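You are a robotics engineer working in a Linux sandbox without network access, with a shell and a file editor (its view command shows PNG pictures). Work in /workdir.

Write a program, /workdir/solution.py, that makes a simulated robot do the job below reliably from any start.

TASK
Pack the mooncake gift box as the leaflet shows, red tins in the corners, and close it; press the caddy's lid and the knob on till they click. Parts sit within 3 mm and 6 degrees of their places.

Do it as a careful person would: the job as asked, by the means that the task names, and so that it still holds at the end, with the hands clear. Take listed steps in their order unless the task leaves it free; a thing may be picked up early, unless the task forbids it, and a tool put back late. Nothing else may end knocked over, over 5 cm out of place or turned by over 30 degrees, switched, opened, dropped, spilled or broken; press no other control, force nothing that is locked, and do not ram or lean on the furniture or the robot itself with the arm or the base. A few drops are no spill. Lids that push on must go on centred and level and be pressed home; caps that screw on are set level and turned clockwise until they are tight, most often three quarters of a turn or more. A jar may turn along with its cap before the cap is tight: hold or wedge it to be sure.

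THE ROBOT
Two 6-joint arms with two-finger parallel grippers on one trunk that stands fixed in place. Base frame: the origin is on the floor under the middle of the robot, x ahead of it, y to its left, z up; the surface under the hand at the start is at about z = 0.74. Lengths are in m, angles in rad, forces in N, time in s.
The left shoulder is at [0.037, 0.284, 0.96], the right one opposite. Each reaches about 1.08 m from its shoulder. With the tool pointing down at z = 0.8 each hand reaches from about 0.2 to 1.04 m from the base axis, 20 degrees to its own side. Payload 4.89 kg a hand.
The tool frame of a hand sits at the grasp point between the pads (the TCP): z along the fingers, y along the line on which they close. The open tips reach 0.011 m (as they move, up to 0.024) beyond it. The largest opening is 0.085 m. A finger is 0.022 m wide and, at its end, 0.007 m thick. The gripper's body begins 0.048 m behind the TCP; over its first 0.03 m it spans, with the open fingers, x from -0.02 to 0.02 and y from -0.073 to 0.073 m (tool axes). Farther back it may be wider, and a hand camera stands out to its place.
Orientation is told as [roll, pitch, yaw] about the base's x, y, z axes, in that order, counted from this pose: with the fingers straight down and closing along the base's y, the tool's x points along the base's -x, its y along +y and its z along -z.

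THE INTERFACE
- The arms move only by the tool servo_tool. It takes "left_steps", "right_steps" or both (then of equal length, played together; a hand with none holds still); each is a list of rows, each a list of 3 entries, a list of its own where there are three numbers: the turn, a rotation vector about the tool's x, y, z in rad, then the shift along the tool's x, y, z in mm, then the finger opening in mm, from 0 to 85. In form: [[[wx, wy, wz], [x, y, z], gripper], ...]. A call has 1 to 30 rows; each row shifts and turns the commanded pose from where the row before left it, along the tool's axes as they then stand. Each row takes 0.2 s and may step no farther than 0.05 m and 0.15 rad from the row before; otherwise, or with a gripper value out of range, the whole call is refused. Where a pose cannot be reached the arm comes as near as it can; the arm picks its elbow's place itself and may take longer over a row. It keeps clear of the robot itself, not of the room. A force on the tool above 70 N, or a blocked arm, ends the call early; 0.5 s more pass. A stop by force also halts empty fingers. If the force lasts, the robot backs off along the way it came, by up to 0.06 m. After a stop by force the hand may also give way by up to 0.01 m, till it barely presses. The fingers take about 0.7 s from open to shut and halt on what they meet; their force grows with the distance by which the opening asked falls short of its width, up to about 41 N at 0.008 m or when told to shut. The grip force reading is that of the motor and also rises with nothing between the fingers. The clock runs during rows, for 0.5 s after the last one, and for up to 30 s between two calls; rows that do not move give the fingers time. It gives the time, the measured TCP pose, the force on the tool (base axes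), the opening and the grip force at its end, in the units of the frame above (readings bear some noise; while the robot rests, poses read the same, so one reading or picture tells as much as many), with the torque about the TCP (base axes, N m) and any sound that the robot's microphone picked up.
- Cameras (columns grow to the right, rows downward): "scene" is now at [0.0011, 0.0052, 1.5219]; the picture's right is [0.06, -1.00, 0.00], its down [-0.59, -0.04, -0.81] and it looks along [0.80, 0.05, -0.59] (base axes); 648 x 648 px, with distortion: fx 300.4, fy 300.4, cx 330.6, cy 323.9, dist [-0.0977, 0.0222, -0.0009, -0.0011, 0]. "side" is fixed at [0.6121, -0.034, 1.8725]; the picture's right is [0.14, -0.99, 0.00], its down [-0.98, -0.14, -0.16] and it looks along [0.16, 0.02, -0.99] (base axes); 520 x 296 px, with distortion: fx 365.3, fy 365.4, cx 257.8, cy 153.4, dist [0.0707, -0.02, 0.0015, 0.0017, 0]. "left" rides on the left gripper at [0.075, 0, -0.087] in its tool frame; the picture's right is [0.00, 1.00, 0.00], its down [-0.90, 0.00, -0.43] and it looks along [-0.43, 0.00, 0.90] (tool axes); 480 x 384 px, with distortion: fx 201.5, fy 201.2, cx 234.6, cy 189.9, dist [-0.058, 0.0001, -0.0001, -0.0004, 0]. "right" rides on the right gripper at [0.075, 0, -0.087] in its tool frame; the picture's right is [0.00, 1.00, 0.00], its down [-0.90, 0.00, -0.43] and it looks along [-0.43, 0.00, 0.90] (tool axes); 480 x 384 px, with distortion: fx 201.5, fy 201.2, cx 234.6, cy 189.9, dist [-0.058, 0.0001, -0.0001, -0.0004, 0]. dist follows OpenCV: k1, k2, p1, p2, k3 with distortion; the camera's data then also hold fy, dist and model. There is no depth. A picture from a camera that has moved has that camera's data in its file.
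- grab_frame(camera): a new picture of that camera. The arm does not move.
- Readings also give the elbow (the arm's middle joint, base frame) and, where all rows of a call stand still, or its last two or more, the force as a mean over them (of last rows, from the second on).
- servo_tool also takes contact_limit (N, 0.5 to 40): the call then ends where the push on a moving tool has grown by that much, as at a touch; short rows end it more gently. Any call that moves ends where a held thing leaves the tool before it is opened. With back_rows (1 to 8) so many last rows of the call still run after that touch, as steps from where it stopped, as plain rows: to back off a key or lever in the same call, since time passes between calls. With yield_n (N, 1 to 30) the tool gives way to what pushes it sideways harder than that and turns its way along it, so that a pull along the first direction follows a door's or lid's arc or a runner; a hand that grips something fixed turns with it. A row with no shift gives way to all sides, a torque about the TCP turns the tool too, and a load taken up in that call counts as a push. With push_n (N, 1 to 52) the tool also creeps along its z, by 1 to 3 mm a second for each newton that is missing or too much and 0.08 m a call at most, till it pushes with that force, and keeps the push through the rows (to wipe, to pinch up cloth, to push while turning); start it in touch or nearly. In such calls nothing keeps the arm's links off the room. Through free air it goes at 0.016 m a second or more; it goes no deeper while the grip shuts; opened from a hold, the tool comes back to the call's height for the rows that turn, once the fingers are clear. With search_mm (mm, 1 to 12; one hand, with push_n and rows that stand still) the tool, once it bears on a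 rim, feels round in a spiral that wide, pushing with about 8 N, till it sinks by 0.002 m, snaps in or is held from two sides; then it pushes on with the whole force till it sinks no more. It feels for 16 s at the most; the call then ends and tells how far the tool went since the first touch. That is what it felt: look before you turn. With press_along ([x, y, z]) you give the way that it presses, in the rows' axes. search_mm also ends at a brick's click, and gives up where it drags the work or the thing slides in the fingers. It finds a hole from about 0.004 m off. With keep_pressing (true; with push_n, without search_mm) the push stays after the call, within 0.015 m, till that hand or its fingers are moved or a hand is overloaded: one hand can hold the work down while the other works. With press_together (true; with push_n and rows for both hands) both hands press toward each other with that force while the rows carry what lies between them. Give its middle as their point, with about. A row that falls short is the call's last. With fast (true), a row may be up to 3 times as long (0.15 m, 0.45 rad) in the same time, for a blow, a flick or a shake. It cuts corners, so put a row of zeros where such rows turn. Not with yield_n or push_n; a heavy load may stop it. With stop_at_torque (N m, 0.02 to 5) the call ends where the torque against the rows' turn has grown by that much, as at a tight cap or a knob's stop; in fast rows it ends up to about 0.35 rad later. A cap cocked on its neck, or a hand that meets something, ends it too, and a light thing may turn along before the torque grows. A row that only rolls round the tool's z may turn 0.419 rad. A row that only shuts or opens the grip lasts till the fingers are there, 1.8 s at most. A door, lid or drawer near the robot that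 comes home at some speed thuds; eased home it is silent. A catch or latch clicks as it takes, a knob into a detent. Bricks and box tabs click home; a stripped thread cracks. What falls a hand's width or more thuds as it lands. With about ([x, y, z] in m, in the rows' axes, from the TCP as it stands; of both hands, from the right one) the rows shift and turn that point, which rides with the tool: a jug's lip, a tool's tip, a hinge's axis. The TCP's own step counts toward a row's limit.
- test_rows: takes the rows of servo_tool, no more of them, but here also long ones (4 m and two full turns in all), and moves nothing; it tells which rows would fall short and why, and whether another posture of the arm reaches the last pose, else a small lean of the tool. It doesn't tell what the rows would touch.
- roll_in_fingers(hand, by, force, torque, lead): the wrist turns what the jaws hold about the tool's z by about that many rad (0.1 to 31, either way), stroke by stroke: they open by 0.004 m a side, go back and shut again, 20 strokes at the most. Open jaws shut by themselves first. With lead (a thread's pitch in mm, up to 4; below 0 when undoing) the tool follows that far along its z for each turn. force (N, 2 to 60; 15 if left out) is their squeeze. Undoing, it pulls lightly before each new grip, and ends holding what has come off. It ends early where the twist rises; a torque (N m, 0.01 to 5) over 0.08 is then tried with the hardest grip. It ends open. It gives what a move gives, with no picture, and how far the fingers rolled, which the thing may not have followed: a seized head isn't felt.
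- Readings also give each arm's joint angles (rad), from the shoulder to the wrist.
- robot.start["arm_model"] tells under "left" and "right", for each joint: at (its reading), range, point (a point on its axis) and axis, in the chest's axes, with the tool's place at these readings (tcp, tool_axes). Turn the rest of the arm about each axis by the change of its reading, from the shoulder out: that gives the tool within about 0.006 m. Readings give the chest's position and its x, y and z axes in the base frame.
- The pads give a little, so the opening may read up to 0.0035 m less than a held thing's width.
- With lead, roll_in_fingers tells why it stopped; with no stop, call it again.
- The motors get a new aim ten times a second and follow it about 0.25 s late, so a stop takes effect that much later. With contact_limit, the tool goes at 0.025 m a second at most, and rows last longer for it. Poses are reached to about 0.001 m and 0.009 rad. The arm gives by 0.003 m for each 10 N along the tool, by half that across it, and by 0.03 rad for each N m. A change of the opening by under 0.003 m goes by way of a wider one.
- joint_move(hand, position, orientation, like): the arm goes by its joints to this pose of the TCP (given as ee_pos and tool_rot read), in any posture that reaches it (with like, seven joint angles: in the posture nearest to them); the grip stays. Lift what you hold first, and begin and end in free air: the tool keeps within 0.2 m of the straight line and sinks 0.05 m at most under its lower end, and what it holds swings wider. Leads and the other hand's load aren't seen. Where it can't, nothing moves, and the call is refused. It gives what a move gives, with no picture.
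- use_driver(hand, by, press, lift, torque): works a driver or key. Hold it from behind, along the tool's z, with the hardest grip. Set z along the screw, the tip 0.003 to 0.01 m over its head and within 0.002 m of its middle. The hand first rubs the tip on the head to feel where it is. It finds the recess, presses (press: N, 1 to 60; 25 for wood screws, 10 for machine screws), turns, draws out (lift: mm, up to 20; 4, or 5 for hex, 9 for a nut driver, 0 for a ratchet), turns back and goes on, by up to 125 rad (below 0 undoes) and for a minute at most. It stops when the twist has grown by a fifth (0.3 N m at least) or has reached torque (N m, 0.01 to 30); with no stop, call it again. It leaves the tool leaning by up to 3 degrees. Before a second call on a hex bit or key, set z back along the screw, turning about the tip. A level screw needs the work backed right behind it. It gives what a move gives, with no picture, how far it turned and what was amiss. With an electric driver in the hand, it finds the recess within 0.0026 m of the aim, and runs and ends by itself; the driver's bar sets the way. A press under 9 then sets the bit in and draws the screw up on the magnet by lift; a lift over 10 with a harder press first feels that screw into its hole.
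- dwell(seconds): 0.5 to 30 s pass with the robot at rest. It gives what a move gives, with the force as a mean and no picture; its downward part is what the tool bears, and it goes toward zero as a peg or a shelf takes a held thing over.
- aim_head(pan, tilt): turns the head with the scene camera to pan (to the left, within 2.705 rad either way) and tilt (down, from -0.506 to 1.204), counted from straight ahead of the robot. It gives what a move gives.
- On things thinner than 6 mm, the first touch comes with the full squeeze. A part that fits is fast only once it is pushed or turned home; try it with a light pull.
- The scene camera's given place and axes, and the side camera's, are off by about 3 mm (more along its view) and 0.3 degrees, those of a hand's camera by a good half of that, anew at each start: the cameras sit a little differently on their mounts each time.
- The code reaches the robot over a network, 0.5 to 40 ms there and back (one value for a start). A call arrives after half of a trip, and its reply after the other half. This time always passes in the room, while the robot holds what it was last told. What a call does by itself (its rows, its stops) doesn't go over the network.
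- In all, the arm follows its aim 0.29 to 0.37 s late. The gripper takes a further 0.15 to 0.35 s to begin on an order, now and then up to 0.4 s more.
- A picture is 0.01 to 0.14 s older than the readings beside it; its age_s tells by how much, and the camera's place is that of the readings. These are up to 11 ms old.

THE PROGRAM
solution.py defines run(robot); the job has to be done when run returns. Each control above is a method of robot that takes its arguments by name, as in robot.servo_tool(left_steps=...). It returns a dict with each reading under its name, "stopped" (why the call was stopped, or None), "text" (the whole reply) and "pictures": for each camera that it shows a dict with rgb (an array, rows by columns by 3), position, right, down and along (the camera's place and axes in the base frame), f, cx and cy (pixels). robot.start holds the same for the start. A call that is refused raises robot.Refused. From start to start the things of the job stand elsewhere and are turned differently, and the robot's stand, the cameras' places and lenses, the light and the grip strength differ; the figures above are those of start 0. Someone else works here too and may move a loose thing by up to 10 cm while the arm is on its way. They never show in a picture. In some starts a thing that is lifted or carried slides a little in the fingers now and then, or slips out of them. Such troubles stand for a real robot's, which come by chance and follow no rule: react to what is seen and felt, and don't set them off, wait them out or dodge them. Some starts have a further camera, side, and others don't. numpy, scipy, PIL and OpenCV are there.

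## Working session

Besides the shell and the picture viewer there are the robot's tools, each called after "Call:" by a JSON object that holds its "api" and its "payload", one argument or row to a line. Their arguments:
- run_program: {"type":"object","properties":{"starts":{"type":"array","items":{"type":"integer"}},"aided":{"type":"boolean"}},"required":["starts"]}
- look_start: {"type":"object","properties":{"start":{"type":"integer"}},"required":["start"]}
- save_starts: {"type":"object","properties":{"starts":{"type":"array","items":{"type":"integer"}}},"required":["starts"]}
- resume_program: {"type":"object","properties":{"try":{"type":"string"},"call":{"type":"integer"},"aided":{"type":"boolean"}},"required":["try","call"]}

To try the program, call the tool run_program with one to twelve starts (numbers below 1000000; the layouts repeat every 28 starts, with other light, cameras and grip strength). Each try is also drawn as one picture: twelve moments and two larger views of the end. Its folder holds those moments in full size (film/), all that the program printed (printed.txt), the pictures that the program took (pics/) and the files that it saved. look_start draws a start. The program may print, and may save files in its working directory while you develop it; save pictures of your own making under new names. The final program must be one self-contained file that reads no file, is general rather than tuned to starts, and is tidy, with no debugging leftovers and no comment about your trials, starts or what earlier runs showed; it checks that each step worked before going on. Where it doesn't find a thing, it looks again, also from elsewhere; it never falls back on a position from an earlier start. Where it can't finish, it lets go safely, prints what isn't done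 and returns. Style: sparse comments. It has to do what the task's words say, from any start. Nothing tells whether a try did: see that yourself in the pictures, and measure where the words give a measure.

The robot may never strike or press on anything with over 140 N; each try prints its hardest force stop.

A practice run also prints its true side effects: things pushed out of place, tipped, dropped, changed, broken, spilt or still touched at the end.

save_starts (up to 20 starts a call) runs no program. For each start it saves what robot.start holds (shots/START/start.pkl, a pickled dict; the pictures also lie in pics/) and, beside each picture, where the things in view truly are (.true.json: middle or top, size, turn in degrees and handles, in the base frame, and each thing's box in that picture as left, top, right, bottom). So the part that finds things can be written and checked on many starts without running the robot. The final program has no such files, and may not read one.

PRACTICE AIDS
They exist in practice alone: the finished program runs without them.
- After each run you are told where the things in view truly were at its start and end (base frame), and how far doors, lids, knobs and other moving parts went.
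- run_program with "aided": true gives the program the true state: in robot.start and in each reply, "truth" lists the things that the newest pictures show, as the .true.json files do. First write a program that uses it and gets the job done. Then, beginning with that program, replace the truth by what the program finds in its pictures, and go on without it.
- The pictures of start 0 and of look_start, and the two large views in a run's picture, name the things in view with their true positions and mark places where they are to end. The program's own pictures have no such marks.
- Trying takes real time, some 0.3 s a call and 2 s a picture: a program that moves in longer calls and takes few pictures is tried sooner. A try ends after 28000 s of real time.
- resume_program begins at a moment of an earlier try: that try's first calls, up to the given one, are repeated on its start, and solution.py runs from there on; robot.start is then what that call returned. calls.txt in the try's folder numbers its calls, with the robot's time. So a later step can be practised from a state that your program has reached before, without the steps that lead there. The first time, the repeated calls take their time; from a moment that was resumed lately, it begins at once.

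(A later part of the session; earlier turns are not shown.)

```bash
cd /workdir; grep -v "grip \|feel 4" runs/015_start0/log.txt | cut -c1-170 | head -190
```

```text
   0.0 STEP calibrate []
  26.5 survey to v008 [('lid', 0.88, 0.4), ('box', 0.88, 0.13), ('red', 0.88, -0.09), ('red', 0.98, -0.22), ('red', 0.74, -0.04), ('red', 0.66, 0.11), ('blue', 0.87, -0.1
  72.6 STEP calibrate []
 100.0 STEP insert_divider []
 109.0    order [716.1, 680.6, 752.7, 788.1] [[40.6, 42.5], [29.9, 29.3], [-1.3, -8.4], [-5.1, -5.4]]
 117.6    see v022 card [717.0, -192.4] d [0.9, -0.3] dyaw 5.8 
 129.7    inhand v023 card d [-0.0, 0.4, 0.0] rot [-0.0, 0.0, 7.6] sup 0.92 seen 0.39 w 2.2
 133.6    inhand v024 card d [-0.7, -0.0, 0.0] rot [-0.0, 0.0, -0.3] sup 1.00 seen 0.39 w 2.2
 133.6    see v024 box [875.9, 129.8] d [0.1, 0.2] dyaw 7.3 
 141.4    rock True [-0.7, -0.4, 20.9] yaw 0.5 F [-0.1  0.3 -0.2] T 0.01
 144.1    feel 7 asked -26.0 went [-0.6, 0.0, -20.9] True F [0.4, 0.2, 0.8] T [0.01, 0.12, 0.02]
 144.1    seated [-1.3, -0.3, 0.0]
 148.4    see v025 box [875.6, 129.6] d [-0.3, -0.2] dyaw 0.3 
 148.4 STEP insert_divider []
 155.6    order [680.9, 752.7, 788.4] [[30.7, 30.1], [0.9, -0.7], [-3.1, 1.1]]
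 164.1    see v027 card [681.5, -199.0] d [0.6, 0.2] dyaw 6.4 
 177.6    inhand v028 card d [-0.1, -0.3, 0.0] rot [0.0, -0.0, 3.4] sup 0.92 seen 0.39 w 2.4
 181.5    inhand v029 card d [-0.8, 0.0, 0.0] rot [-0.0, -0.0, -0.1] sup 1.00 seen 0.39 w 2.4
 181.5    see v029 box [875.8, 129.4] d [0.2, -0.2] dyaw -1.6 
 192.4    rock True [-1.4, 0.4, 22.0] yaw -0.7 F [-0.2  0.4  0.2] T 0.01
 195.0    feel 7 asked -26.0 went [0.4, 0.2, -22.0] True F [-0.3, -0.2, 1.5] T [0.0, 0.08, -0.03]
 195.0    seated [-1.1, 0.5, 0.0]
 199.7    see v030 box [875.4, 129.5] d [-0.4, 0.1] dyaw 0.9 
 199.7 STEP insert_divider []
 203.5    see v031 card [752.4, -185.8] d [-0.6, -0.3] dyaw -0.4 
 214.1    inhand v032 card d [0.0, 0.2, -0.0] rot [0.0, -0.0, 3.1] sup 1.00 seen 0.39 w 2.5
 217.3    inhand v033 card d [-0.0, -0.0, -0.0] rot [-0.0, 0.0, 0.3] sup 0.84 seen 0.39 w 2.5
 217.3    see v033 box [875.7, 129.4] d [0.3, -0.1] dyaw 2.2 
 226.8    rock True [-1.1, 0.4, 21.4] yaw -2.7 F [0.2 0.6 0.1] T 0.01
 229.5    feel 7 asked -26.0 went [-0.2, 0.0, -21.4] True F [-0.1, 0.2, 0.6] T [-0.03, 0.01, 0.0]
 229.5    seated [-1.2, 0.2, -0.0]
 233.6    see v034 box [875.3, 131.0] d [-0.4, 1.6] dyaw -1.1 
 233.6 STEP insert_divider []
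 236.8    see v035 card [789.3, -187.6] d [1.4, -8.6] dyaw -1.4 
 250.2    inhand v036 card d [-1.4, -0.6, -0.0] rot [-0.0, 0.0, 5.9] sup 0.85 seen 0.46 w 2.5
 253.4    inhand v037 card d [-0.6, -0.1, 0.0] rot [-0.0, 0.0, -0.8] sup 0.79 seen 0.46 w 2.5
 253.4    see v037 box [875.0, 130.7] d [-0.2, -0.3] dyaw 3.4 
 261.3    rock False [-1.6, 0.4, 25.7] yaw 1.1 F [-0.8 -0.6  5.2] T 0.45
 263.9    inhand v038 card d [-2.0, 0.1, -0.0] rot [-0.0, 0.0, 1.0] sup 0.73 seen 0.46 w 2.5
 263.9    see v038 box [874.9, 130.7] d [-0.1, -0.0] dyaw -2.3 
 269.4    feel 9 asked -24.0 went [1.2, -0.2, -22.1] False F [-0.1, -0.7, 2.9] T [-0.12, 0.0, 0.03]
 269.4    lower left -1.9 off [0.3, 0.7] rot [-2.0, -2.0, 2.4]
 271.8    inhand v039 card d [-0.9, -0.0, -0.0] rot [0.0, 0.0, -1.9] sup 0.64 seen 0.46 w 2.5
 271.8    see v039 box [875.1, 131.1] d [0.2, 0.4] dyaw -0.1 
 279.9    rock False [-0.2, 0.8, 24.6] yaw 3.0 F [-0.8  0.   5.2] T 0.48
 282.5    inhand v040 card d [-0.5, 0.1, -0.0] rot [-0.0, 0.0, 2.3] sup 0.64 seen 0.46 w 2.5
 282.5    see v040 box [875.0, 131.3] d [-0.1, 0.3] dyaw 0.6 
 291.2    feel 9 asked -24.0 went [0.2, -0.4, -19.2] True F [0.0, 0.8, 2.9] T [-0.1, -0.01, 0.02]
 291.2    lower left 0.5 off [0.6, 0.4] rot [2.9, -0.0, -4.1]
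 293.8    inhand v041 card d [-0.6, -0.2, -0.0] rot [0.0, -0.0, -1.7] sup 0.60 seen 0.49 w 2.5
 293.8    see v041 box [875.0, 131.1] d [0.1, -0.2] dyaw 0.5 
 303.1    rock False [-2.1, 0.8, 23.8] yaw 1.8 F [-0.3  0.7  3.8] T 0.41
 305.7    inhand v042 card d [-0.6, -0.1, 0.0] rot [-0.0, 0.0, -0.1] sup 0.54 seen 0.49 w 2.5
 305.7    see v042 box [875.2, 131.2] d [0.1, 0.0] dyaw -1.0 
 314.0    feel 9 asked -24.0 went [1.2, -0.1, -20.8] False F [-1.8, 0.0, 6.7] T [-0.23, 0.02, -0.05]
 314.0    lower left -0.8 off [0.7, 0.7] rot [3.9, -5.0, -0.8]
 316.5    inhand v043 card d [-0.9, -0.3, -0.0] rot [0.0, 0.0, -2.0] sup 0.61 seen 0.46 w 2.5
 316.5    see v043 box [875.1, 131.3] d [-0.1, 0.1] dyaw -1.8 
 327.1    rock False [-1.9, 0.0, 24.7] yaw -2.1 F [ 0.2 -0.3  4.4] T 0.47
 329.8    inhand v044 card d [-1.2, -0.0, -0.0] rot [-0.0, -0.0, 0.1] sup 0.81 seen 0.42 w 2.5
 329.8    see v044 box [874.9, 131.5] d [-0.1, 0.2] dyaw 1.4 
 338.4    feel 9 asked -24.0 went [0.9, 1.3, -18.2] True F [-0.2, 0.2, 1.4] T [-0.11, -0.01, -0.01]
 338.4    lower left 1.9 off [-1.2, 2.1] rot [13.5, -16.1, -4.4]
 338.4 PRINT Trying again: the divider doesn't go in.
 349.2    lower left 8.5 off [0.2, 0.5] rot [-3.0, -3.0, -4.1]
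 353.2    see v045 card [789.3, -185.9] d [0.0, 1.7] dyaw 0.2 
 363.7    inhand v046 card d [0.2, -0.5, 0.0] rot [-0.1, -0.0, 8.0] sup 1.00 seen 0.46 w 2.2
 366.9    inhand v047 card d [0.0, 0.1, 0.0] rot [-0.0, -0.0, 1.3] sup 0.88 seen 0.46 w 2.2
 366.9    see v047 box [874.9, 131.2] d [-0.0, -0.3] dyaw 1.2 
 375.0    rock True [-0.6, -0.3, 22.1] yaw -2.7 F [-0.3  1.3  0.2] T 0.05
 377.6    feel 7 asked -26.0 went [0.1, 0.7, -22.2] True F [0.5, 0.6, 1.4] T [-0.02, 0.03, 0.0]
 377.6    seated [-1.4, -0.0, -0.1]
 381.7    see v048 box [874.8, 131.9] d [-0.1, 0.8] dyaw -2.4 
 381.7 STEP pack ['red']
 388.3    see v049 red [665.1, 112.4] d [1.8, 1.7] dyaw 0.0 
 400.2    inhand v050 red d [-0.6, 0.3, -0.2] rot [0.1, 18.0, 0.1] sup 0.89 seen 0.79 w 50.0
 402.8    inhand v051 red d [0.3, 0.1, -0.1] rot [-0.0, -5.7, -0.0] sup 1.00 seen 0.79 w 50.0
 402.8    see v051 box [875.0, 132.0] d [0.2, 0.0] dyaw -0.9 
 410.5    feel 5 asked -54.0 went [-0.2, 0.1, -50.6] False F [0.4, 0.0, 3.4] T [-0.05, 0.09, -0.02]
 410.5    lower left -0.2 off [-0.6, -0.0] rot [-2.0, 2.3, 3.6]
 414.8    see v052 box [874.8, 132.0] d [-0.2, -0.0] dyaw 0.8 
 414.8 STEP pack ['red']
 419.6    see v053 red [875.5, -92.1] d [-1.7, 1.1] dyaw 0.0 
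 430.8    inhand v054 red d [1.1, 0.2, -0.4] rot [-0.0, 6.4, -0.0] sup 0.93 seen 0.77 w 49.3
 433.4    inhand v055 red d [0.3, 0.0, -0.2] rot [0.0, -1.3, 0.0] sup 0.96 seen 0.77 w 49.3
 433.4    see v055 box [875.1, 132.0] d [0.2, 0.1] dyaw -0.1 
 444.1    feel 5 asked -54.0 went [-0.1, 0.9, -49.9] True F [-0.5, 0.5, 0.5] T [0.06, 0.01, 0.04]
 444.1    lower left -0.5 off [0.3, -0.3] rot [-1.0, 3.2, -2.6]
 448.4    see v056 box [874.9, 131.9] d [-0.1, -0.1] dyaw -1.1 
 448.4 STEP pack ['red']
 451.9    see v057 red [737.4, -37.1] d [-0.2, 2.3] dyaw 0.0 
 464.0    inhand v058 red d [0.2, 0.1, -0.1] rot [-0.0, 10.8, 0.1] sup 1.00 seen 0.72 w 49.2
 466.6    inhand v059 red d [-0.0, 0.1, -6.9] rot [0.0, -0.8, -0.0] sup 0.93 seen 0.79 w 48.9
 466.6    see v059 box [875.2, 132.2] d [0.3, 0.3] dyaw -0.2 
 474.3    feel 5 asked -54.0 went [0.7, 1.0, -50.4] True F [0.5, 0.6, 0.9] T [-0.03, 0.01, 0.01]
 474.3    lower left -0.5 off [0.6, 1.4] rot [-3.0, 2.1, 3.3]
 478.4    see v060 box [875.0, 132.0] d [-0.2, -0.1] dyaw 0.6 
 478.4 STEP pack ['red']
 487.0    see v061 red [982.9, -215.1] d [-1.7, -0.5] dyaw 0.0 
 501.0    inhand v062 red d [1.0, -0.1, -1.0] rot [-0.0, -1.2, -0.0] sup 1.00 seen 0.77 w 49.6
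 504.2    inhand v063 red d [0.0, -0.0, -0.0] rot [0.0, 1.3, 0.0] sup 0.91 seen 0.77 w 49.6
 504.2    see v063 box [875.0, 132.1] d [-0.1, 0.1] dyaw -6.1 
 512.1    feel 5 asked -54.0 went [0.3, -0.4, -50.9] True F [0.0, -0.4, 1.0] T [0.01, 0.01, -0.03]
 512.1    lower left -0.9 off [0.1, -0.9] rot [-0.0, -2.8, 2.8]
 516.2    see v064 box [875.0, 131.8] d [0.1, -0.2] dyaw -0.5 
 516.2 STEP pack ['blue']
 533.0    see v065 blue [872.8, -182.0] d [-1.0, 0.3] dyaw 0.0 
 546.5    inhand v066 blue d [1.3, 0.2, -0.2] rot [0.0, 9.5, 0.1] sup 0.87 seen 0.78 w 49.2
 549.5    inhand v067 blue d [0.2, 0.0, -0.6] rot [0.0, 21.5, 0.1] sup 0.81 seen 0.80 w 49.2
 549.5    see v067 box [874.8, 131.9] d [-0.2, 0.1] dyaw 6.1 
 560.0    feel 5 asked -54.0 went [1.2, -0.1, -50.4] False F [-0.1, -0.7, 3.6] T [0.01, 0.08, 0.05]
 560.0    lower left -0.4 off [0.5, 1.7] rot [4.2, 3.0, -1.7]
 564.7    see v068 box [874.6, 132.0] d [-0.2, 0.0] dyaw 0.6 
 564.7 STEP pack ['blue']
 577.2    see v069 blue [967.3, -67.9] d [0.2, -1.0] dyaw 0.0 
 588.4    inhand v070 blue d [1.5, -0.2, -0.8] rot [-0.1, 22.5, -0.0] sup 1.00 seen 0.80 w 49.9
 590.9    inhand v071 blue d [-0.1, 0.0, -0.1] rot [-0.0, 4.5, 0.0] sup 0.94 seen 0.80 w 49.9
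 590.9    see v071 box [875.0, 132.2] d [0.4, 0.2] dyaw -6.4 
 598.9    feel 5 asked -54.0 went [0.4, 0.3, -51.1] True F [0.6, 0.4, 0.8] T [0.0, 0.01, 0.01]
 598.9    lower left -0.7 off [0.7, -0.5] rot [0.0, -1.0, 3.0]
 602.9    see v072 box [875.0, 132.2] d [0.0, 0.0] dyaw 0.0 LOST
 602.9    GONE v072 box [875.0, 132.2]
 602.9 STEP pack ['blue']
 633.3 survey to v080 [('lid', 0.88, 0.4), ('blue', 0.86, -0.33), ('blue', 0.76, -0.35), ('caddy', 0.64, 0.2), ('cap', 0.66, 0.28), ('knob', 0.67, 0.37), ('rack', 0.74, -
 639.0    see v081 blue [762.6, -346.8] d [0.3, 0.9] dyaw 0.0 
 649.7   !! right stopped in row 3 (right hand): the held thing left the tool; the commanded pose is now the measured one [] at [759.0, -346.4, 869.1] w 0.0443
 649.7 PRINT Trying again: the blue tin slipped out of the fingers.
 678.0 survey to v089 [('lid', 0.88, 0.4), ('blue', 0.86, -0.33), ('caddy', 0.64, 0.2), ('cap', 0.66, 0.28), ('knob', 0.67, 0.37), ('rack', 0.74, -0.19), ('box', 0.88, 0.
 682.2    see v090 blue [864.0, -332.0] d [-0.8, 0.3] dyaw 0.0 
 691.9    inhand v091 blue d [1.3, 0.2, -0.6] rot [0.0, 4.5, 0.0] sup 1.00 seen 0.77 w 49.1
 695.6    inhand v092 blue d [0.2, 0.0, -0.3] rot [0.0, 2.2, 0.0] sup 1.00 seen 0.77 w 49.1
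 695.6    see v092 box [874.8, 132.1] d [-0.5, -0.6] dyaw -5.6 
 706.4    feel 5 asked -54.0 went [-0.6, -0.8, -50.7] True F [0.0, 0.2, 0.8] T [0.01, -0.01, -0.04]
 706.4    lower left -1.0 off [-0.5, -0.0] rot [-1.9, -2.3, -0.0]
 710.5    see v093 box [874.9, 132.0] d [0.1, -0.1] dyaw -0.9 
 710.5 STEP pack ['blue']
 714.8    see v094 blue [750.4, -332.0] d [0.7, 0.5] dyaw 0.0 
 725.3    inhand v095 blue d [1.3, -0.2, -0.7] rot [-0.0, 5.5, -0.0] sup 1.00 seen 0.77 w 49.0
 729.0    inhand v096 blue d [-0.2, -0.0, 0.1] rot [-0.0, 0.7, -0.0] sup 1.00 seen 0.77 w 49.0
 729.0    see v096 box [874.9, 132.0] d [0.0, 0.0] dyaw 0.0 LOST
 729.0    GONE v096 box [874.9, 132.0]
 759.5 survey to v104 [('lid', 0.88, 0.4), ('caddy', 0.64, 0.2), ('cap', 0.66, 0.28), ('knob', 0.67, 0.37), ('rack', 0.74, -0.19), ('box', 0.88, 0.13)]
 766.6    inhand v105 blue d [2.6, -0.1, -6.1] rot [0.1, -51.3, 0.2] sup 1.00 seen 0.79 w 48.8
 766.6    see v105 box [876.6, 131.8] d [0.0, 0.0] dyaw 0.0 LOST
 766.6    GONE v105 box [876.6, 131.8]
 797.5 survey to v113 [('lid', 0.88, 0.4), ('caddy', 0.64, 0.2), ('cap', 0.66, 0.28), ('knob', 0.67, 0.37), ('rack', 0.74, -0.19), ('box', 0.88, 0.13)]
 804.1   !! right stopped in row 16 (right hand): the held thing left the tool; the commanded pose is now the measured one [] at [846.1, 86.8, 876.7] w 0.0416
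 804.1 PRINT Trying again: the blue tin slipped out of the fingers.
 834.4 survey to v121 [('lid', 0.88, 0.4), ('caddy', 0.64, 0.2), ('cap', 0.66, 0.28), ('knob', 0.67, 0.37), ('rack', 0.74, -0.19), ('box', 0.88, 0.13)]
 863.7 survey to v129 [('lid', 0.88, 0.4), ('caddy', 0.64, 0.2), ('cap', 0.66, 0.28), ('knob', 0.67, 0.37), ('rack', 0.74, -0.19), ('box', 0.88, 0.13)]
 893.0 survey to v137 [('lid', 0.88, 0.4), ('caddy', 0.64, 0.2), ('cap', 0.66, 0.28), ('knob', 0.67, 0.37), ('rack', 0.74, -0.19), ('box', 0.88, 0.13)]
 893.0 PRINT Trying again: can't find the blue tin.
 923.0 survey to v145 [('lid', 0.88, 0.4), ('caddy', 0.64, 0.2), ('cap', 0.66, 0.28), ('knob', 0.67, 0.37), ('rack', 0.74, -0.19), ('box', 0.88, 0.13)]
 952.2 survey to v153 [('lid', 0.88, 0.4), ('caddy', 0.64, 0.2), ('cap', 0.66, 0.28), ('knob', 0.67, 0.37), ('rack', 0.74, -0.19), ('box', 0.88, 0.13)]
 982.5 survey to v161 [('lid', 0.88, 0.4), ('caddy', 0.64, 0.2), ('cap', 0.66, 0.28), ('knob', 0.67, 0.37), ('rack', 0.74, -0.19), ('box', 0.88, 0.13)]
 982.5 PRINT Trying again: can't find the blue tin.
1011.7 survey to v169 [('lid', 0.88, 0.4), ('caddy', 0.64, 0.2), ('cap', 0.66, 0.28), ('knob', 0.67, 0.37), ('rack', 0.74, -0.19), ('box', 0.88, 0.13)]
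1041.3 survey to v177 [('lid', 0.88, 0.4), ('caddy', 0.64, 0.2), ('cap', 0.66, 0.28), ('knob', 0.67, 0.37), ('rack', 0.74, -0.19), ('box', 0.88, 0.13)]
1070.8 survey to v185 [('lid', 0.88, 0.4), ('caddy', 0.64, 0.2), ('cap', 0.66, 0.28), ('knob', 0.67, 0.37), ('rack', 0.74, -0.19), ('box', 0.88, 0.13)]
1070.8 PRINT Trying again: can't find the blue tin.
1074.5 PRINT Not done: pack blue tin 4, close the caddy, pack the caddy, press the knob on, close the box.
```

```bash
cd /workdir; f() { grep -v "grip \|feel 4\|feel 7\|STEP" runs/015_start$1/log.txt | grep -v "see v.* box .* d \[-\?0\.., -\?0\..\] dyaw -\?[0-9]\.. $" | cut -c1-150; }; f 1; echo; echo ======; f 5 | head -120
```

```text
  26.8 survey to v008 [('lid', 0.88, 0.33), ('box', 0.83, 0.04), ('red', 0.98, 0.01), ('red', 0.96, -0.12), ('red', 0.8, -0.32), ('red', 0.93, -0.28),
 105.2    order [690.9, 655.9, 762.1, 727.1] [[44.6, 40.7], [33.4, 37.4], [2.5, 11.5], [-4.9, -3.2]]
 107.2    see v022 card [694.8, -152.8] d [4.0, 12.2] dyaw 0.7 
 120.5    inhand v023 card d [0.1, -0.7, -0.0] rot [-0.0, 0.0, -4.6] sup 0.88 seen 0.39 w 2.4
 124.2    inhand v024 card d [-1.0, 0.1, -0.0] rot [-0.0, -0.0, 0.2] sup 0.88 seen 0.39 w 2.4
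 135.1    rock False [-1.8, -0.4, 23.5] yaw 2.6 F [-0.5  0.2  4.2] T 0.35
 137.7    inhand v025 card d [0.2, 0.0, -0.0] rot [0.0, -0.0, 1.3] sup 0.88 seen 0.39 w 2.4
 146.1    feel 9 asked -24.0 went [0.6, 0.2, -23.7] False F [0.4, -0.1, -0.6] T [0.03, -0.01, 0.0]
 146.1    lower left -3.8 off [0.0, 0.3] rot [4.0, 4.0, 3.5]
 148.6    inhand v026 card d [-0.0, -0.1, -0.0] rot [0.0, 0.0, -0.3] sup 0.88 seen 0.39 w 2.4
 159.6    rock False [-1.4, -0.6, 24.0] yaw 4.2 F [-1.2 -0.6  4. ] T 0.34
 162.3    inhand v027 card d [-0.3, 0.0, -0.0] rot [-0.0, -0.0, 0.4] sup 0.88 seen 0.39 w 2.4
 170.7    feel 9 asked -24.0 went [-0.2, 0.4, -21.5] False F [1.5, 0.6, 4.8] T [0.01, 0.36, -0.03]
 170.7    lower left -1.8 off [-0.4, 0.8] rot [0.0, 10.0, 2.5]
 173.2    inhand v028 card d [2.0, 0.0, -0.0] rot [0.0, -0.0, 0.1] sup 0.87 seen 0.36 w 2.4
 184.2    rock False [-2.8, 0.0, 23.4] yaw 3.8 F [-0.5 -0.3  4.3] T 0.41
 186.9    inhand v029 card d [1.4, -0.1, -0.0] rot [-0.0, 0.0, -0.3] sup 0.87 seen 0.36 w 2.4
 186.9    see v029 box [826.2, 48.4] d [-3.5, -1.1] dyaw 0.9 
 195.3    feel 9 asked -24.0 went [-0.4, 0.6, -23.5] False F [-0.4, -0.3, 0.0] T [-0.03, 0.01, 0.04]
 195.3    lower left -3.5 off [-0.0, 0.2] rot [1.0, 2.0, 0.6]
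 197.8    inhand v030 card d [4.4, -0.0, -0.1] rot [0.0, -0.0, 0.2] sup 0.86 seen 0.33 w 2.4
 208.8    rock False [0.2, 1.4, 26.5] yaw -0.7 F [-2.7 -1.3 11.1] T -0.21
 211.6    inhand v031 card d [4.1, -0.1, -0.1] rot [-0.0, 0.0, -1.2] sup 0.86 seen 0.33 w 2.4
 211.6    see v031 box [823.5, 48.4] d [-2.4, 0.1] dyaw -9.4 
 218.6    feel 9 asked -24.0 went [-1.2, 0.3, -22.7] False F [0.2, 0.1, 3.0] T [0.01, 0.06, -0.02]
 218.6    lower left -2.4 off [-1.3, 0.3] rot [2.0, 0.0, 0.4]
 218.6 PRINT Trying again: the divider doesn't go in.
 231.5    lower left 25.6 off [-1.1, -0.6] rot [2.0, -4.0, 1.8]
 236.2    order [687.1, 656.4, 762.4, 727.7] [[45.5, 44.9], [44.3, 36.5], [-0.3, 5.1], [-8.0, -7.0]]
 238.8    see v033 card [687.7, -179.4] d [0.6, -0.0] dyaw -1.5 
 251.6   !! right stopped in row 1 (right hand): the held thing left the tool; the commanded pose is now the measured one [] at [689.2, -179.1, 855.1]
 251.6 PRINT Trying again: the divider slipped out of the fingers.
 280.7 survey to v041 [('lid', 0.88, 0.33), ('box', 0.82, 0.05), ('red', 0.98, 0.01), ('red', 0.96, -0.12), ('red', 0.8, -0.32), ('red', 0.93, -0.28),
 289.8    order [686.8, 655.7, 726.9, 761.8] [[46.9, 40.6], [32.3, 36.3], [9.9, -0.8], [2.2, -12.7]]
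 291.8    see v043 card [688.0, -179.2] d [1.2, 0.3] dyaw 0.3 
 302.4    inhand v044 card d [-0.3, -0.6, 0.0] rot [0.0, 0.0, 4.9] sup 1.00 seen 0.39 w 2.5
 306.1    inhand v045 card d [-0.0, -0.0, -0.0] rot [-0.0, -0.0, -0.3] sup 1.00 seen 0.39 w 2.5
 314.2    rock True [-1.1, 0.2, 22.8] yaw -0.5 F [-0.1 -0.6 -0.1] T 0.02
 316.7    seated [-1.6, -0.6, 0.0]
 321.4    see v046 box [822.5, 48.6] d [-1.4, 0.3] dyaw -2.3 
 325.0    order [656.3, 727.3, 762.4] [[36.4, 32.7], [1.2, -0.7], [-11.0, -11.5]]
 333.2    see v048 card [656.2, -156.2] d [-0.1, 0.2] dyaw -0.0 
 346.7    inhand v049 card d [0.1, -0.8, -0.0] rot [0.0, 0.0, -3.8] sup 1.00 seen 0.44 w 2.6
 350.9    inhand v050 card d [-0.0, -0.0, -0.0] rot [-0.0, -0.0, 0.2] sup 1.00 seen 0.44 w 2.6
 362.0    rock True [-1.8, -0.3, 21.4] yaw -1.1 F [-0.1 -0.3  0.3] T 0.03
 364.7    seated [-2.2, -0.7, -0.3]
 368.8    see v051 box [820.7, 48.8] d [-1.7, 0.1] dyaw 0.5 
 373.0    see v052 card [725.8, -173.4] d [-2.1, 1.0] dyaw -24.4 
 386.4    inhand v053 card d [-0.1, -0.8, 0.0] rot [-0.0, -0.0, -0.1] sup 1.00 seen 0.44 w 2.5
 389.2    inhand v054 card d [0.1, -0.0, -0.0] rot [-0.0, 0.0, -0.7] sup 0.94 seen 0.44 w 2.5
 398.6    rock True [-0.9, -1.4, 21.3] yaw 1.4 F [ 0.4 -0.7 -0.1] T -0.01
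 401.3    seated [-0.4, -1.6, -0.1]
 405.4    see v055 box [819.5, 49.4] d [-1.3, 0.9] dyaw 2.1 
 412.7    see v056 card [761.2, -182.2] d [-0.0, -0.1] dyaw 1.0 
 426.2    inhand v057 card d [0.1, -0.1, -0.0] rot [-0.0, -0.0, 0.1] sup 1.00 seen 0.39 w 2.3
 428.8    inhand v058 card d [-0.0, 0.0, 0.0] rot [-0.0, -0.0, 0.6] sup 0.92 seen 0.39 w 2.3
 439.9    rock True [-1.1, 0.5, 22.0] yaw -0.9 F [-1.7  0.   0. ] T 0.04
 442.5    seated [-0.6, 1.6, -0.0]
 461.2    see v060 red [980.1, 13.4] d [-0.2, -0.1] dyaw 0.0 
 474.9    inhand v061 red d [1.7, 0.9, -0.4] rot [-0.0, 3.8, -0.0] sup 0.96 seen 0.78 w 49.2
 477.3    inhand v062 red d [0.1, -0.1, -0.2] rot [-0.0, 8.2, -0.0] sup 0.85 seen 0.78 w 49.2
 485.5    feel 5 asked -54.0 went [1.7, -0.1, -50.8] True F [0.3, 0.0, -0.4] T [-0.01, 0.01, 0.03]
 485.5    lower left -0.6 off [1.8, 0.1] rot [0.0, -2.0, 0.8]
 499.9    see v064 red [959.1, -115.7] d [0.3, 0.3] dyaw 0.0 
 514.1    inhand v065 red d [0.8, -0.2, -4.7] rot [-0.0, 8.0, 0.0] sup 0.89 seen 0.77 w 48.7
 516.8    inhand v066 red d [0.2, 0.0, -0.1] rot [0.0, -1.9, -0.0] sup 0.98 seen 0.77 w 48.7
 527.6    feel 5 asked -54.0 went [-0.2, 0.4, -50.4] True F [0.5, 0.5, 0.3] T [-0.02, -0.04, 0.0]
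 527.6    lower left -0.4 off [-0.3, 0.3] rot [1.0, 2.2, -2.2]
 535.6    see v068 red [925.2, -281.4] d [-0.1, 0.5] dyaw 0.0 
 549.9    inhand v069 red d [0.4, -0.7, -0.4] rot [-0.0, 8.4, -0.0] sup 0.98 seen 0.76 w 49.7
 553.2    inhand v070 red d [0.4, 0.0, -0.3] rot [0.0, -3.3, 0.0] sup 0.93 seen 0.78 w 49.7
 564.2    feel 5 asked -54.0 went [1.1, -0.4, -50.9] True F [0.1, 0.3, -0.1] T [0.03, 0.0, -0.01]
 564.2    lower left -0.6 off [0.3, -1.2] rot [-0.0, 0.1, 2.2]
 572.2    see v072 red [800.9, -315.7] d [-0.1, 0.1] dyaw 0.0 
 586.5    inhand v073 red d [0.2, -0.8, -0.4] rot [0.0, 10.0, 0.0] sup 1.00 seen 0.79 w 49.5
 589.9    inhand v074 red d [0.4, 0.0, -0.2] rot [-0.0, -3.2, -0.0] sup 0.91 seen 0.79 w 49.5
 599.1    feel 5 asked -54.0 went [-1.0, -0.1, -50.5] True F [0.0, 0.1, -0.9] T [0.01, 0.0, 0.0]
 599.1    lower left -0.6 off [-1.1, -0.0] rot [-0.0, 3.8, 3.6]
 609.6    see v076 blue [1029.4, -242.1] d [-0.9, 0.0] dyaw 0.0 
 623.0    inhand v077 blue d [1.5, 0.4, -0.3] rot [0.0, 2.6, 0.0] sup 1.00 seen 0.77 w 49.4
 625.7   !! right stopped in row 11 (right hand): the held thing left the tool; the commanded pose is now the measured one [] at [819.0, 39.0, 871.2] 
 625.7 PRINT Trying again: the blue tin slipped out of the fingers.
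 655.6 survey to v085 [('lid', 0.88, 0.33), ('box', 0.82, 0.05), ('blue', 0.9, -0.2), ('blue', 0.98, -0.38), ('blue', 0.8, -0.44), ('caddy', 0.65, 0.0
 662.3    see v086 blue [979.2, -381.2] d [0.0, 0.5] dyaw 0.0 
 676.5    inhand v087 blue d [0.6, 0.3, -0.2] rot [-0.0, 1.9, 0.0] sup 1.00 seen 0.77 w 49.0
 680.3    inhand v088 blue d [0.1, 0.0, -0.0] rot [0.0, -1.5, -0.0] sup 1.00 seen 0.77 w 49.0
 691.1    feel 5 asked -54.0 went [0.7, 0.0, -50.5] True F [0.1, 0.6, 1.1] T [0.05, -0.02, -0.01]
 691.1    lower left -0.4 off [0.9, -0.7] rot [-5.9, 0.4, 2.6]
 700.0    see v090 blue [902.1, -83.3] d [-0.2, -0.0] dyaw 0.0 
 700.0 PRINT Trying again: no room for the fingers at the blue tin.
 703.5    see v091 blue [902.4, -83.4] d [0.2, -0.0] dyaw 0.0 
 703.5 PRINT Trying again: no room for the fingers at the blue tin.
 707.1    see v092 blue [902.5, -83.5] d [0.1, -0.1] dyaw 0.0 
 707.1 PRINT Trying again: no room for the fingers at the blue tin.
 710.8    see v093 blue [902.5, -83.3] d [0.0, 0.1] dyaw 0.0 
 710.8 PRINT Trying again: no room for the fingers at the blue tin.
 715.9 PRINT Not done: pack blue tin 2, pack blue tin 3, pack blue tin 4, close the caddy, pack the caddy, press the knob on, close the box.

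======
  27.9 survey to v008 [('lid', 0.85, 0.39), ('box', 0.87, 0.14), ('red', 0.85, -0.16), ('red', 0.83, -0.35), ('red', 1.02, -0.35), ('red', 0.74, -0.31
 107.2    order [689.1, 653.1, 726.3, 762.2] [[40.7, 41.7], [33.8, 33.1], [-5.0, 0.0], [-0.7, -8.9]]
 115.5    see v022 card [689.1, -136.8] d [0.0, 0.3] dyaw -3.3 
 126.6    inhand v023 card d [0.1, -0.3, -0.0] rot [0.0, 0.1, -5.9] sup 0.92 seen 0.39 w 2.1
 130.9    inhand v024 card d [-0.1, -0.0, 0.0] rot [-0.0, 0.0, -0.6] sup 1.00 seen 0.39 w 2.1
 140.8    rock True [-0.7, -0.4, 22.2] yaw -2.1 F [-0.4 -0.1  0.4] T 0.01
 143.6    seated [-0.8, 0.5, 0.1]
 147.9    see v025 box [868.5, 147.3] d [-1.7, 1.0] dyaw -1.0 
 155.4    order [652.9, 726.1, 762.1] [[30.6, 32.3], [14.2, 0.2], [-1.0, 11.7]]
 163.8    see v027 card [653.2, -136.0] d [0.3, 0.1] dyaw -2.1 
 177.9    inhand v028 card d [0.0, -1.0, -0.0] rot [0.0, -0.0, -1.5] sup 0.92 seen 0.39 w 2.4
 182.2    inhand v029 card d [-0.1, -0.0, -0.0] rot [0.0, -0.0, -0.8] sup 1.00 seen 0.39 w 2.4
 193.6    rock True [-1.3, 2.6, 21.8] yaw 3.3 F [-0.1 -1.4 -0.5] T 0.00
 196.3    seated [-1.1, 1.5, -0.1]
 200.7    see v030 box [867.3, 148.5] d [-1.5, 1.5] dyaw 5.9 
 205.0    see v031 card [724.9, -137.1] d [-0.9, 0.3] dyaw -5.0 
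 215.9    inhand v032 card d [0.7, -0.2, 0.0] rot [-0.0, 0.0, -6.7] sup 0.88 seen 0.39 w 2.4
 219.0    inhand v033 card d [0.0, 0.1, -0.0] rot [-0.0, 0.0, 1.8] sup 0.92 seen 0.39 w 2.4
 230.2    rock True [-0.8, 0.7, 22.5] yaw 4.2 F [-0.7  0.2  0.7] T 0.02
 232.7    seated [-0.3, -0.1, -0.3]
 240.4    see v035 card [761.2, -138.0] d [-0.1, 0.0] dyaw 0.3 
 254.4    inhand v036 card d [0.1, -0.3, -0.0] rot [-0.0, -0.0, -10.1] sup 0.80 seen 0.39 w 2.3
 257.5    inhand v037 card d [-0.0, 0.3, 0.0] rot [-0.0, -0.0, 4.3] sup 0.88 seen 0.39 w 2.3
 268.8    rock True [-0.2, -0.3, 22.2] yaw 0.1 F [-0.5 -0.1 -0.6] T -0.01
 271.2    seated [-0.7, 0.2, -0.1]
 284.9    see v039 red [853.8, -155.3] d [0.1, 0.1] dyaw 0.0 
 299.7    inhand v040 red d [1.9, 0.7, -0.8] rot [-0.0, 6.4, 0.0] sup 1.00 seen 0.77 w 49.3
 302.8    inhand v041 red d [-0.1, -0.1, -0.3] rot [-0.0, 11.1, 0.1] sup 0.93 seen 0.77 w 49.3
 310.7    feel 5 asked -54.0 went [-0.4, 0.6, -51.3] False F [0.2, -0.9, 2.8] T [0.02, 0.04, 0.05]
 310.7    lower left -1.0 off [0.0, 0.3] rot [-0.0, -3.5, 0.9]
 322.4    see v043 red [743.9, -306.9] d [0.9, 1.1] dyaw 0.0 
 334.8 PRINT Trying again: the fingers missed the red tin.
 339.7    see v044 red [743.9, -306.9] d [0.0, 0.0] dyaw 0.0 LOST
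 339.7    GONE v044 red [743.9, -306.9]
 339.7 PRINT Trying again: the red tin has moved.
 366.2 survey to v052 [('lid', 0.85, 0.39), ('box', 0.87, 0.15), ('red', 0.83, -0.35), ('red', 1.02, -0.35), ('blue', 0.89, -0.24), ('blue', 0.83, -0.
 379.2    see v053 red [693.3, -296.5] d [0.6, 0.7] dyaw 0.0 
 390.8    inhand v054 red d [1.8, -0.3, -1.2] rot [-0.0, 5.1, 0.0] sup 0.96 seen 0.77 w 49.3
 394.7    inhand v055 red d [-0.2, -0.0, -0.1] rot [-0.0, 8.6, 0.1] sup 1.00 seen 0.77 w 49.3
 406.0    feel 5 asked -54.0 went [0.7, 0.4, -51.3] True F [0.0, 0.6, 1.1] T [-0.03, -0.01, -0.01]
 406.0    lower left -1.3 off [0.9, -0.5] rot [-1.9, -0.3, -0.6]
 420.1    see v057 red [1022.7, -351.2] d [3.7, 2.2] dyaw 0.0 
 434.5    inhand v058 red d [1.0, -0.2, -0.7] rot [-0.0, 2.4, -0.0] sup 0.98 seen 0.77 w 49.6
 438.6    inhand v059 red d [0.1, 0.1, -0.5] rot [0.0, -6.2, 0.0] sup 1.00 seen 0.77 w 49.3
 449.5    feel 5 asked -54.0 went [-0.6, 1.5, -50.7] False F [-0.3, 0.0, 3.9] T [-0.06, 0.01, -0.02]
 449.5    lower left -0.9 off [0.8, 1.7] rot [-0.9, -5.8, -0.9]
 459.0    see v061 red [832.0, -352.9] d [-1.8, 0.5] dyaw 0.0 
 472.3    inhand v062 red d [0.9, 0.0, -0.6] rot [0.0, 8.9, -0.0] sup 1.00 seen 0.79 w 49.5
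 476.2    inhand v063 red d [0.2, 0.0, -0.1] rot [-0.0, -0.8, 0.0] sup 0.94 seen 0.81 w 49.5
 482.5    feel 5 asked -54.0 went [1.0, -0.7, -50.5] True F [-0.7, 1.0, 0.7] T [0.07, 0.01, -0.02]
 482.5    lower left -0.8 off [0.7, -1.8] rot [-1.0, -3.9, -3.9]
 501.9    see v065 blue [832.5, -37.4] d [-0.2, 0.2] dyaw 0.0 
 514.6    inhand v066 blue d [1.1, -0.4, -0.9] rot [-0.0, 4.7, 0.0] sup 0.93 seen 0.79 w 49.7
 517.1    inhand v067 blue d [0.0, -0.0, -0.2] rot [-0.0, 2.6, 0.0] sup 1.00 seen 0.79 w 49.7
 525.3    feel 5 asked -54.0 went [-1.1, -0.4, -51.3] True F [0.2, 0.2, 0.6] T [-0.01, -0.02, -0.04]
 525.3    lower left -1.0 off [-0.1, -1.5] rot [-4.0, 0.3, 2.9]
 541.8    see v069 blue [1021.7, -222.0] d [-0.1, -0.3] dyaw 0.0 
 556.5    inhand v070 blue d [1.7, -0.5, -1.5] rot [0.0, 57.7, -0.1] sup 0.85 seen 0.78 w 49.1
 560.2    inhand v071 blue d [-0.0, 0.1, 1.1] rot [-0.0, -49.5, 0.1] sup 1.00 seen 0.77 w 49.1
 571.1    feel 5 asked -54.0 went [0.3, -0.3, -50.9] False F [1.6, -0.2, 3.0] T [-0.06, 0.01, 0.02]
 571.1    lower left -0.8 off [0.1, 0.1] rot [1.8, -3.8, -1.1]
 575.9    see v072 box [866.6, 149.9] d [0.0, 0.0] dyaw 0.0 LOST
 575.9    GONE v072 box [866.6, 149.9]
 607.6 survey to v080 [('lid', 0.85, 0.39), ('blue', 0.89, -0.24), ('blue', 0.96, -0.12), ('caddy', 0.7, 0.04), ('cap', 0.67, 0.4), ('knob', 0.71, 0.2
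 615.0    see v081 blue [956.8, -125.3] d [0.6, -0.6] dyaw 0.0 
 626.2    inhand v082 blue d [1.0, 0.1, -0.5] rot [0.0, 5.3, 0.0] sup 1.00 seen 0.77 w 49.5
 629.2    inhand v083 blue d [0.2, -0.0, -0.0] rot [-0.0, -2.5, -0.0] sup 1.00 seen 0.77 w 49.5
 637.1    feel 5 asked -54.0 went [1.6, 0.6, -50.9] False F [0.3, 1.6, 2.8] T [0.01, -0.01, -0.06]
 637.1    lower left -0.6 off [2.1, -0.5] rot [-1.9, -2.1, 1.8]
 645.1    see v085 blue [886.7, -240.4] d [0.1, 0.4] dyaw 0.0 
 660.0    inhand v086 blue d [0.7, 0.5, -0.7] rot [-0.0, 6.0, 0.0] sup 1.00 seen 0.79 w 49.7
 663.4    inhand v087 blue d [-0.1, 0.0, 0.3] rot [0.0, -4.1, -0.0] sup 1.00 seen 0.79 w 49.7
 663.4    see v087 box [866.9, 149.7] d [0.0, 0.0] dyaw 0.0 LOST
 663.4    GONE v087 box [866.9, 149.7]
 694.8 survey to v095 [('lid', 0.85, 0.39), ('caddy', 0.7, 0.04), ('cap', 0.67, 0.4), ('knob', 0.71, 0.27), ('rack', 0.71, -0.14), ('box', 0.87, 0.15)
 702.0    inhand v096 blue d [0.1, -0.0, -0.0] rot [0.0, -13.2, 0.0] sup 0.98 seen 0.79 w 49.3
 702.0    see v096 box [865.9, 148.7] d [0.0, 0.0] dyaw 0.0 LOST
 702.0    GONE v096 box [865.9, 148.7]
 733.9 survey to v104 [('lid', 0.85, 0.39), ('caddy', 0.7, 0.04), ('cap', 0.67, 0.4), ('knob', 0.71, 0.26), ('rack', 0.71, -0.14), ('box', 0.87, 0.15)
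 741.1    inhand v105 blue d [0.3, -0.0, -4.5] rot [0.0, -6.7, 0.0] sup 0.93 seen 0.79 w 49.3
 741.1    see v105 box [865.8, 148.8] d [0.0, 0.0] dyaw 0.0 LOST
 741.1    GONE v105 box [865.8, 148.8]
 741.1 PRINT Trying again: the box has moved.
 755.4    lower left -0.3 off [-0.4, -0.7] rot [0.0, -2.1, 3.0]
 788.1 survey to v113 [('lid', 0.85, 0.39), ('caddy', 0.7, 0.04), ('cap', 0.67, 0.4), ('knob', 0.71, 0.26), ('rack', 0.71, -0.14), ('blue', 0.89, -0.2
 794.3    see v114 blue [885.8, -241.2] d [-0.9, -0.7] dyaw 0.0 
 809.2    inhand v115 blue d [0.9, -0.8, -0.6] rot [0.0, 4.2, 0.0] sup 1.00 seen 0.77 w 48.8
 812.6    inhand v116 blue d [-0.2, 0.0, 0.5] rot [-0.0, -7.7, -0.0] sup 1.00 seen 0.79 w 48.8
 812.6    see v116 box [866.5, 149.4] d [0.0, 0.0] dyaw 0.0 LOST
 812.6    GONE v116 box [866.5, 149.4]
 844.1 survey to v124 [('lid', 0.85, 0.39), ('caddy', 0.7, 0.04), ('cap', 0.67, 0.4), ('knob', 0.71, 0.26), ('rack', 0.71, -0.14), ('box', 0.87, 0.15)
 851.3    inhand v125 blue d [0.1, -0.0, -0.0] rot [-0.0, -1.4, -0.0] sup 1.00 seen 0.79 w 48.8
 851.3    see v125 box [866.3, 149.3] d [0.0, 0.0] dyaw 0.0 LOST
 851.3    GONE v125 box [866.3, 149.3]
 883.0 survey to v133 [('lid', 0.85, 0.39), ('caddy', 0.7, 0.04), ('cap', 0.67, 0.4), ('knob', 0.71, 0.26), ('rack', 0.71, -0.14), ('box', 0.87, 0.15)
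 890.3    inhand v134 blue d [-0.1, 0.0, 0.0] rot [0.0, 1.4, 0.0] sup 1.00 seen 0.79 w 48.8
 890.3    see v134 box [866.7, 149.4] d [0.0, 0.0] dyaw 0.0 LOST
 890.3    GONE v134 box [866.7, 149.4]
 890.3 PRINT Trying again: the box has moved.
 904.8    lower left 0.1 off [0.7, 1.4] rot [-2.0, 5.4, 3.6]
 937.4 survey to v142 [('lid', 0.85, 0.39), ('caddy', 0.7, 0.04), ('cap', 0.67, 0.4), ('knob', 0.71, 0.26), ('rack', 0.71, -0.14), ('blue', 0.89, -0.2
 943.5    see v143 blue [885.5, -239.6] d [-0.3, 1.5] dyaw 0.0 
 957.5    inhand v144 blue d [1.0, 0.2, -0.3] rot [0.0, 5.5, -0.0] sup 1.00 seen 0.79 w 48.6
 960.9    inhand v145 blue d [0.1, -0.0, -3.5] rot [-0.1, -37.9, -0.0] sup 0.85 seen 0.79 w 48.6
 960.9    see v145 box [866.5, 149.3] d [0.0, 0.0] dyaw 0.0 LOST
 960.9    GONE v145 box [866.5, 149.3]
 992.9 survey to v153 [('lid', 0.85, 0.39), ('caddy', 0.7, 0.04), ('cap', 0.67, 0.4), ('knob', 0.71, 0.27), ('rack', 0.71, -0.14), ('box', 0.87, 0.15)
1000.0    inhand v154 blue d [0.4, -0.0, -1.4] rot [0.0, 20.9, 0.0] sup 0.98 seen 0.79 w 48.6
1000.0    see v154 box [866.0, 148.9] d [0.0, 0.0] dyaw 0.0 LOST
1000.0    GONE v154 box [866.0, 148.9]
1031.5 survey to v162 [('lid', 0.85, 0.39), ('caddy', 0.7, 0.04), ('cap', 0.67, 0.4), ('knob', 0.71, 0.27), ('rack', 0.71, -0.14), ('box', 0.87, 0.15)
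1038.7    inhand v163 blue d [-0.2, 0.0, 0.6] rot [-0.0, -7.3, 0.0] sup 0.87 seen 0.79 w 48.6
1038.7    see v163 box [865.8, 149.5] d [0.0, 0.0] dyaw 0.0 LOST
1038.7    GONE v163 box [865.8, 149.5]
1038.7 PRINT Trying again: the box has moved.
1053.2    lower left 0.4 off [2.0, -2.4] rot [-7.9, 2.2, 2.6]
1086.3 survey to v171 [('lid', 0.85, 0.39), ('caddy', 0.7, 0.04), ('cap', 0.67, 0.4), ('knob', 0.71, 0.26), ('rack', 0.71, -0.14), ('blue', 0.89, -0.2
1092.2    see v172 blue [887.2, -241.2] d [1.6, -1.5] dyaw 0.0 
1105.3    inhand v173 blue d [1.2, 0.4, -0.5] rot [0.0, 4.1, -0.0] sup 1.00 seen 0.77 w 48.8
1108.8    inhand v174 blue d [-0.2, 0.0, 0.5] rot [-0.0, -7.7, 0.1] sup 1.00 seen 0.79 w 48.8
```

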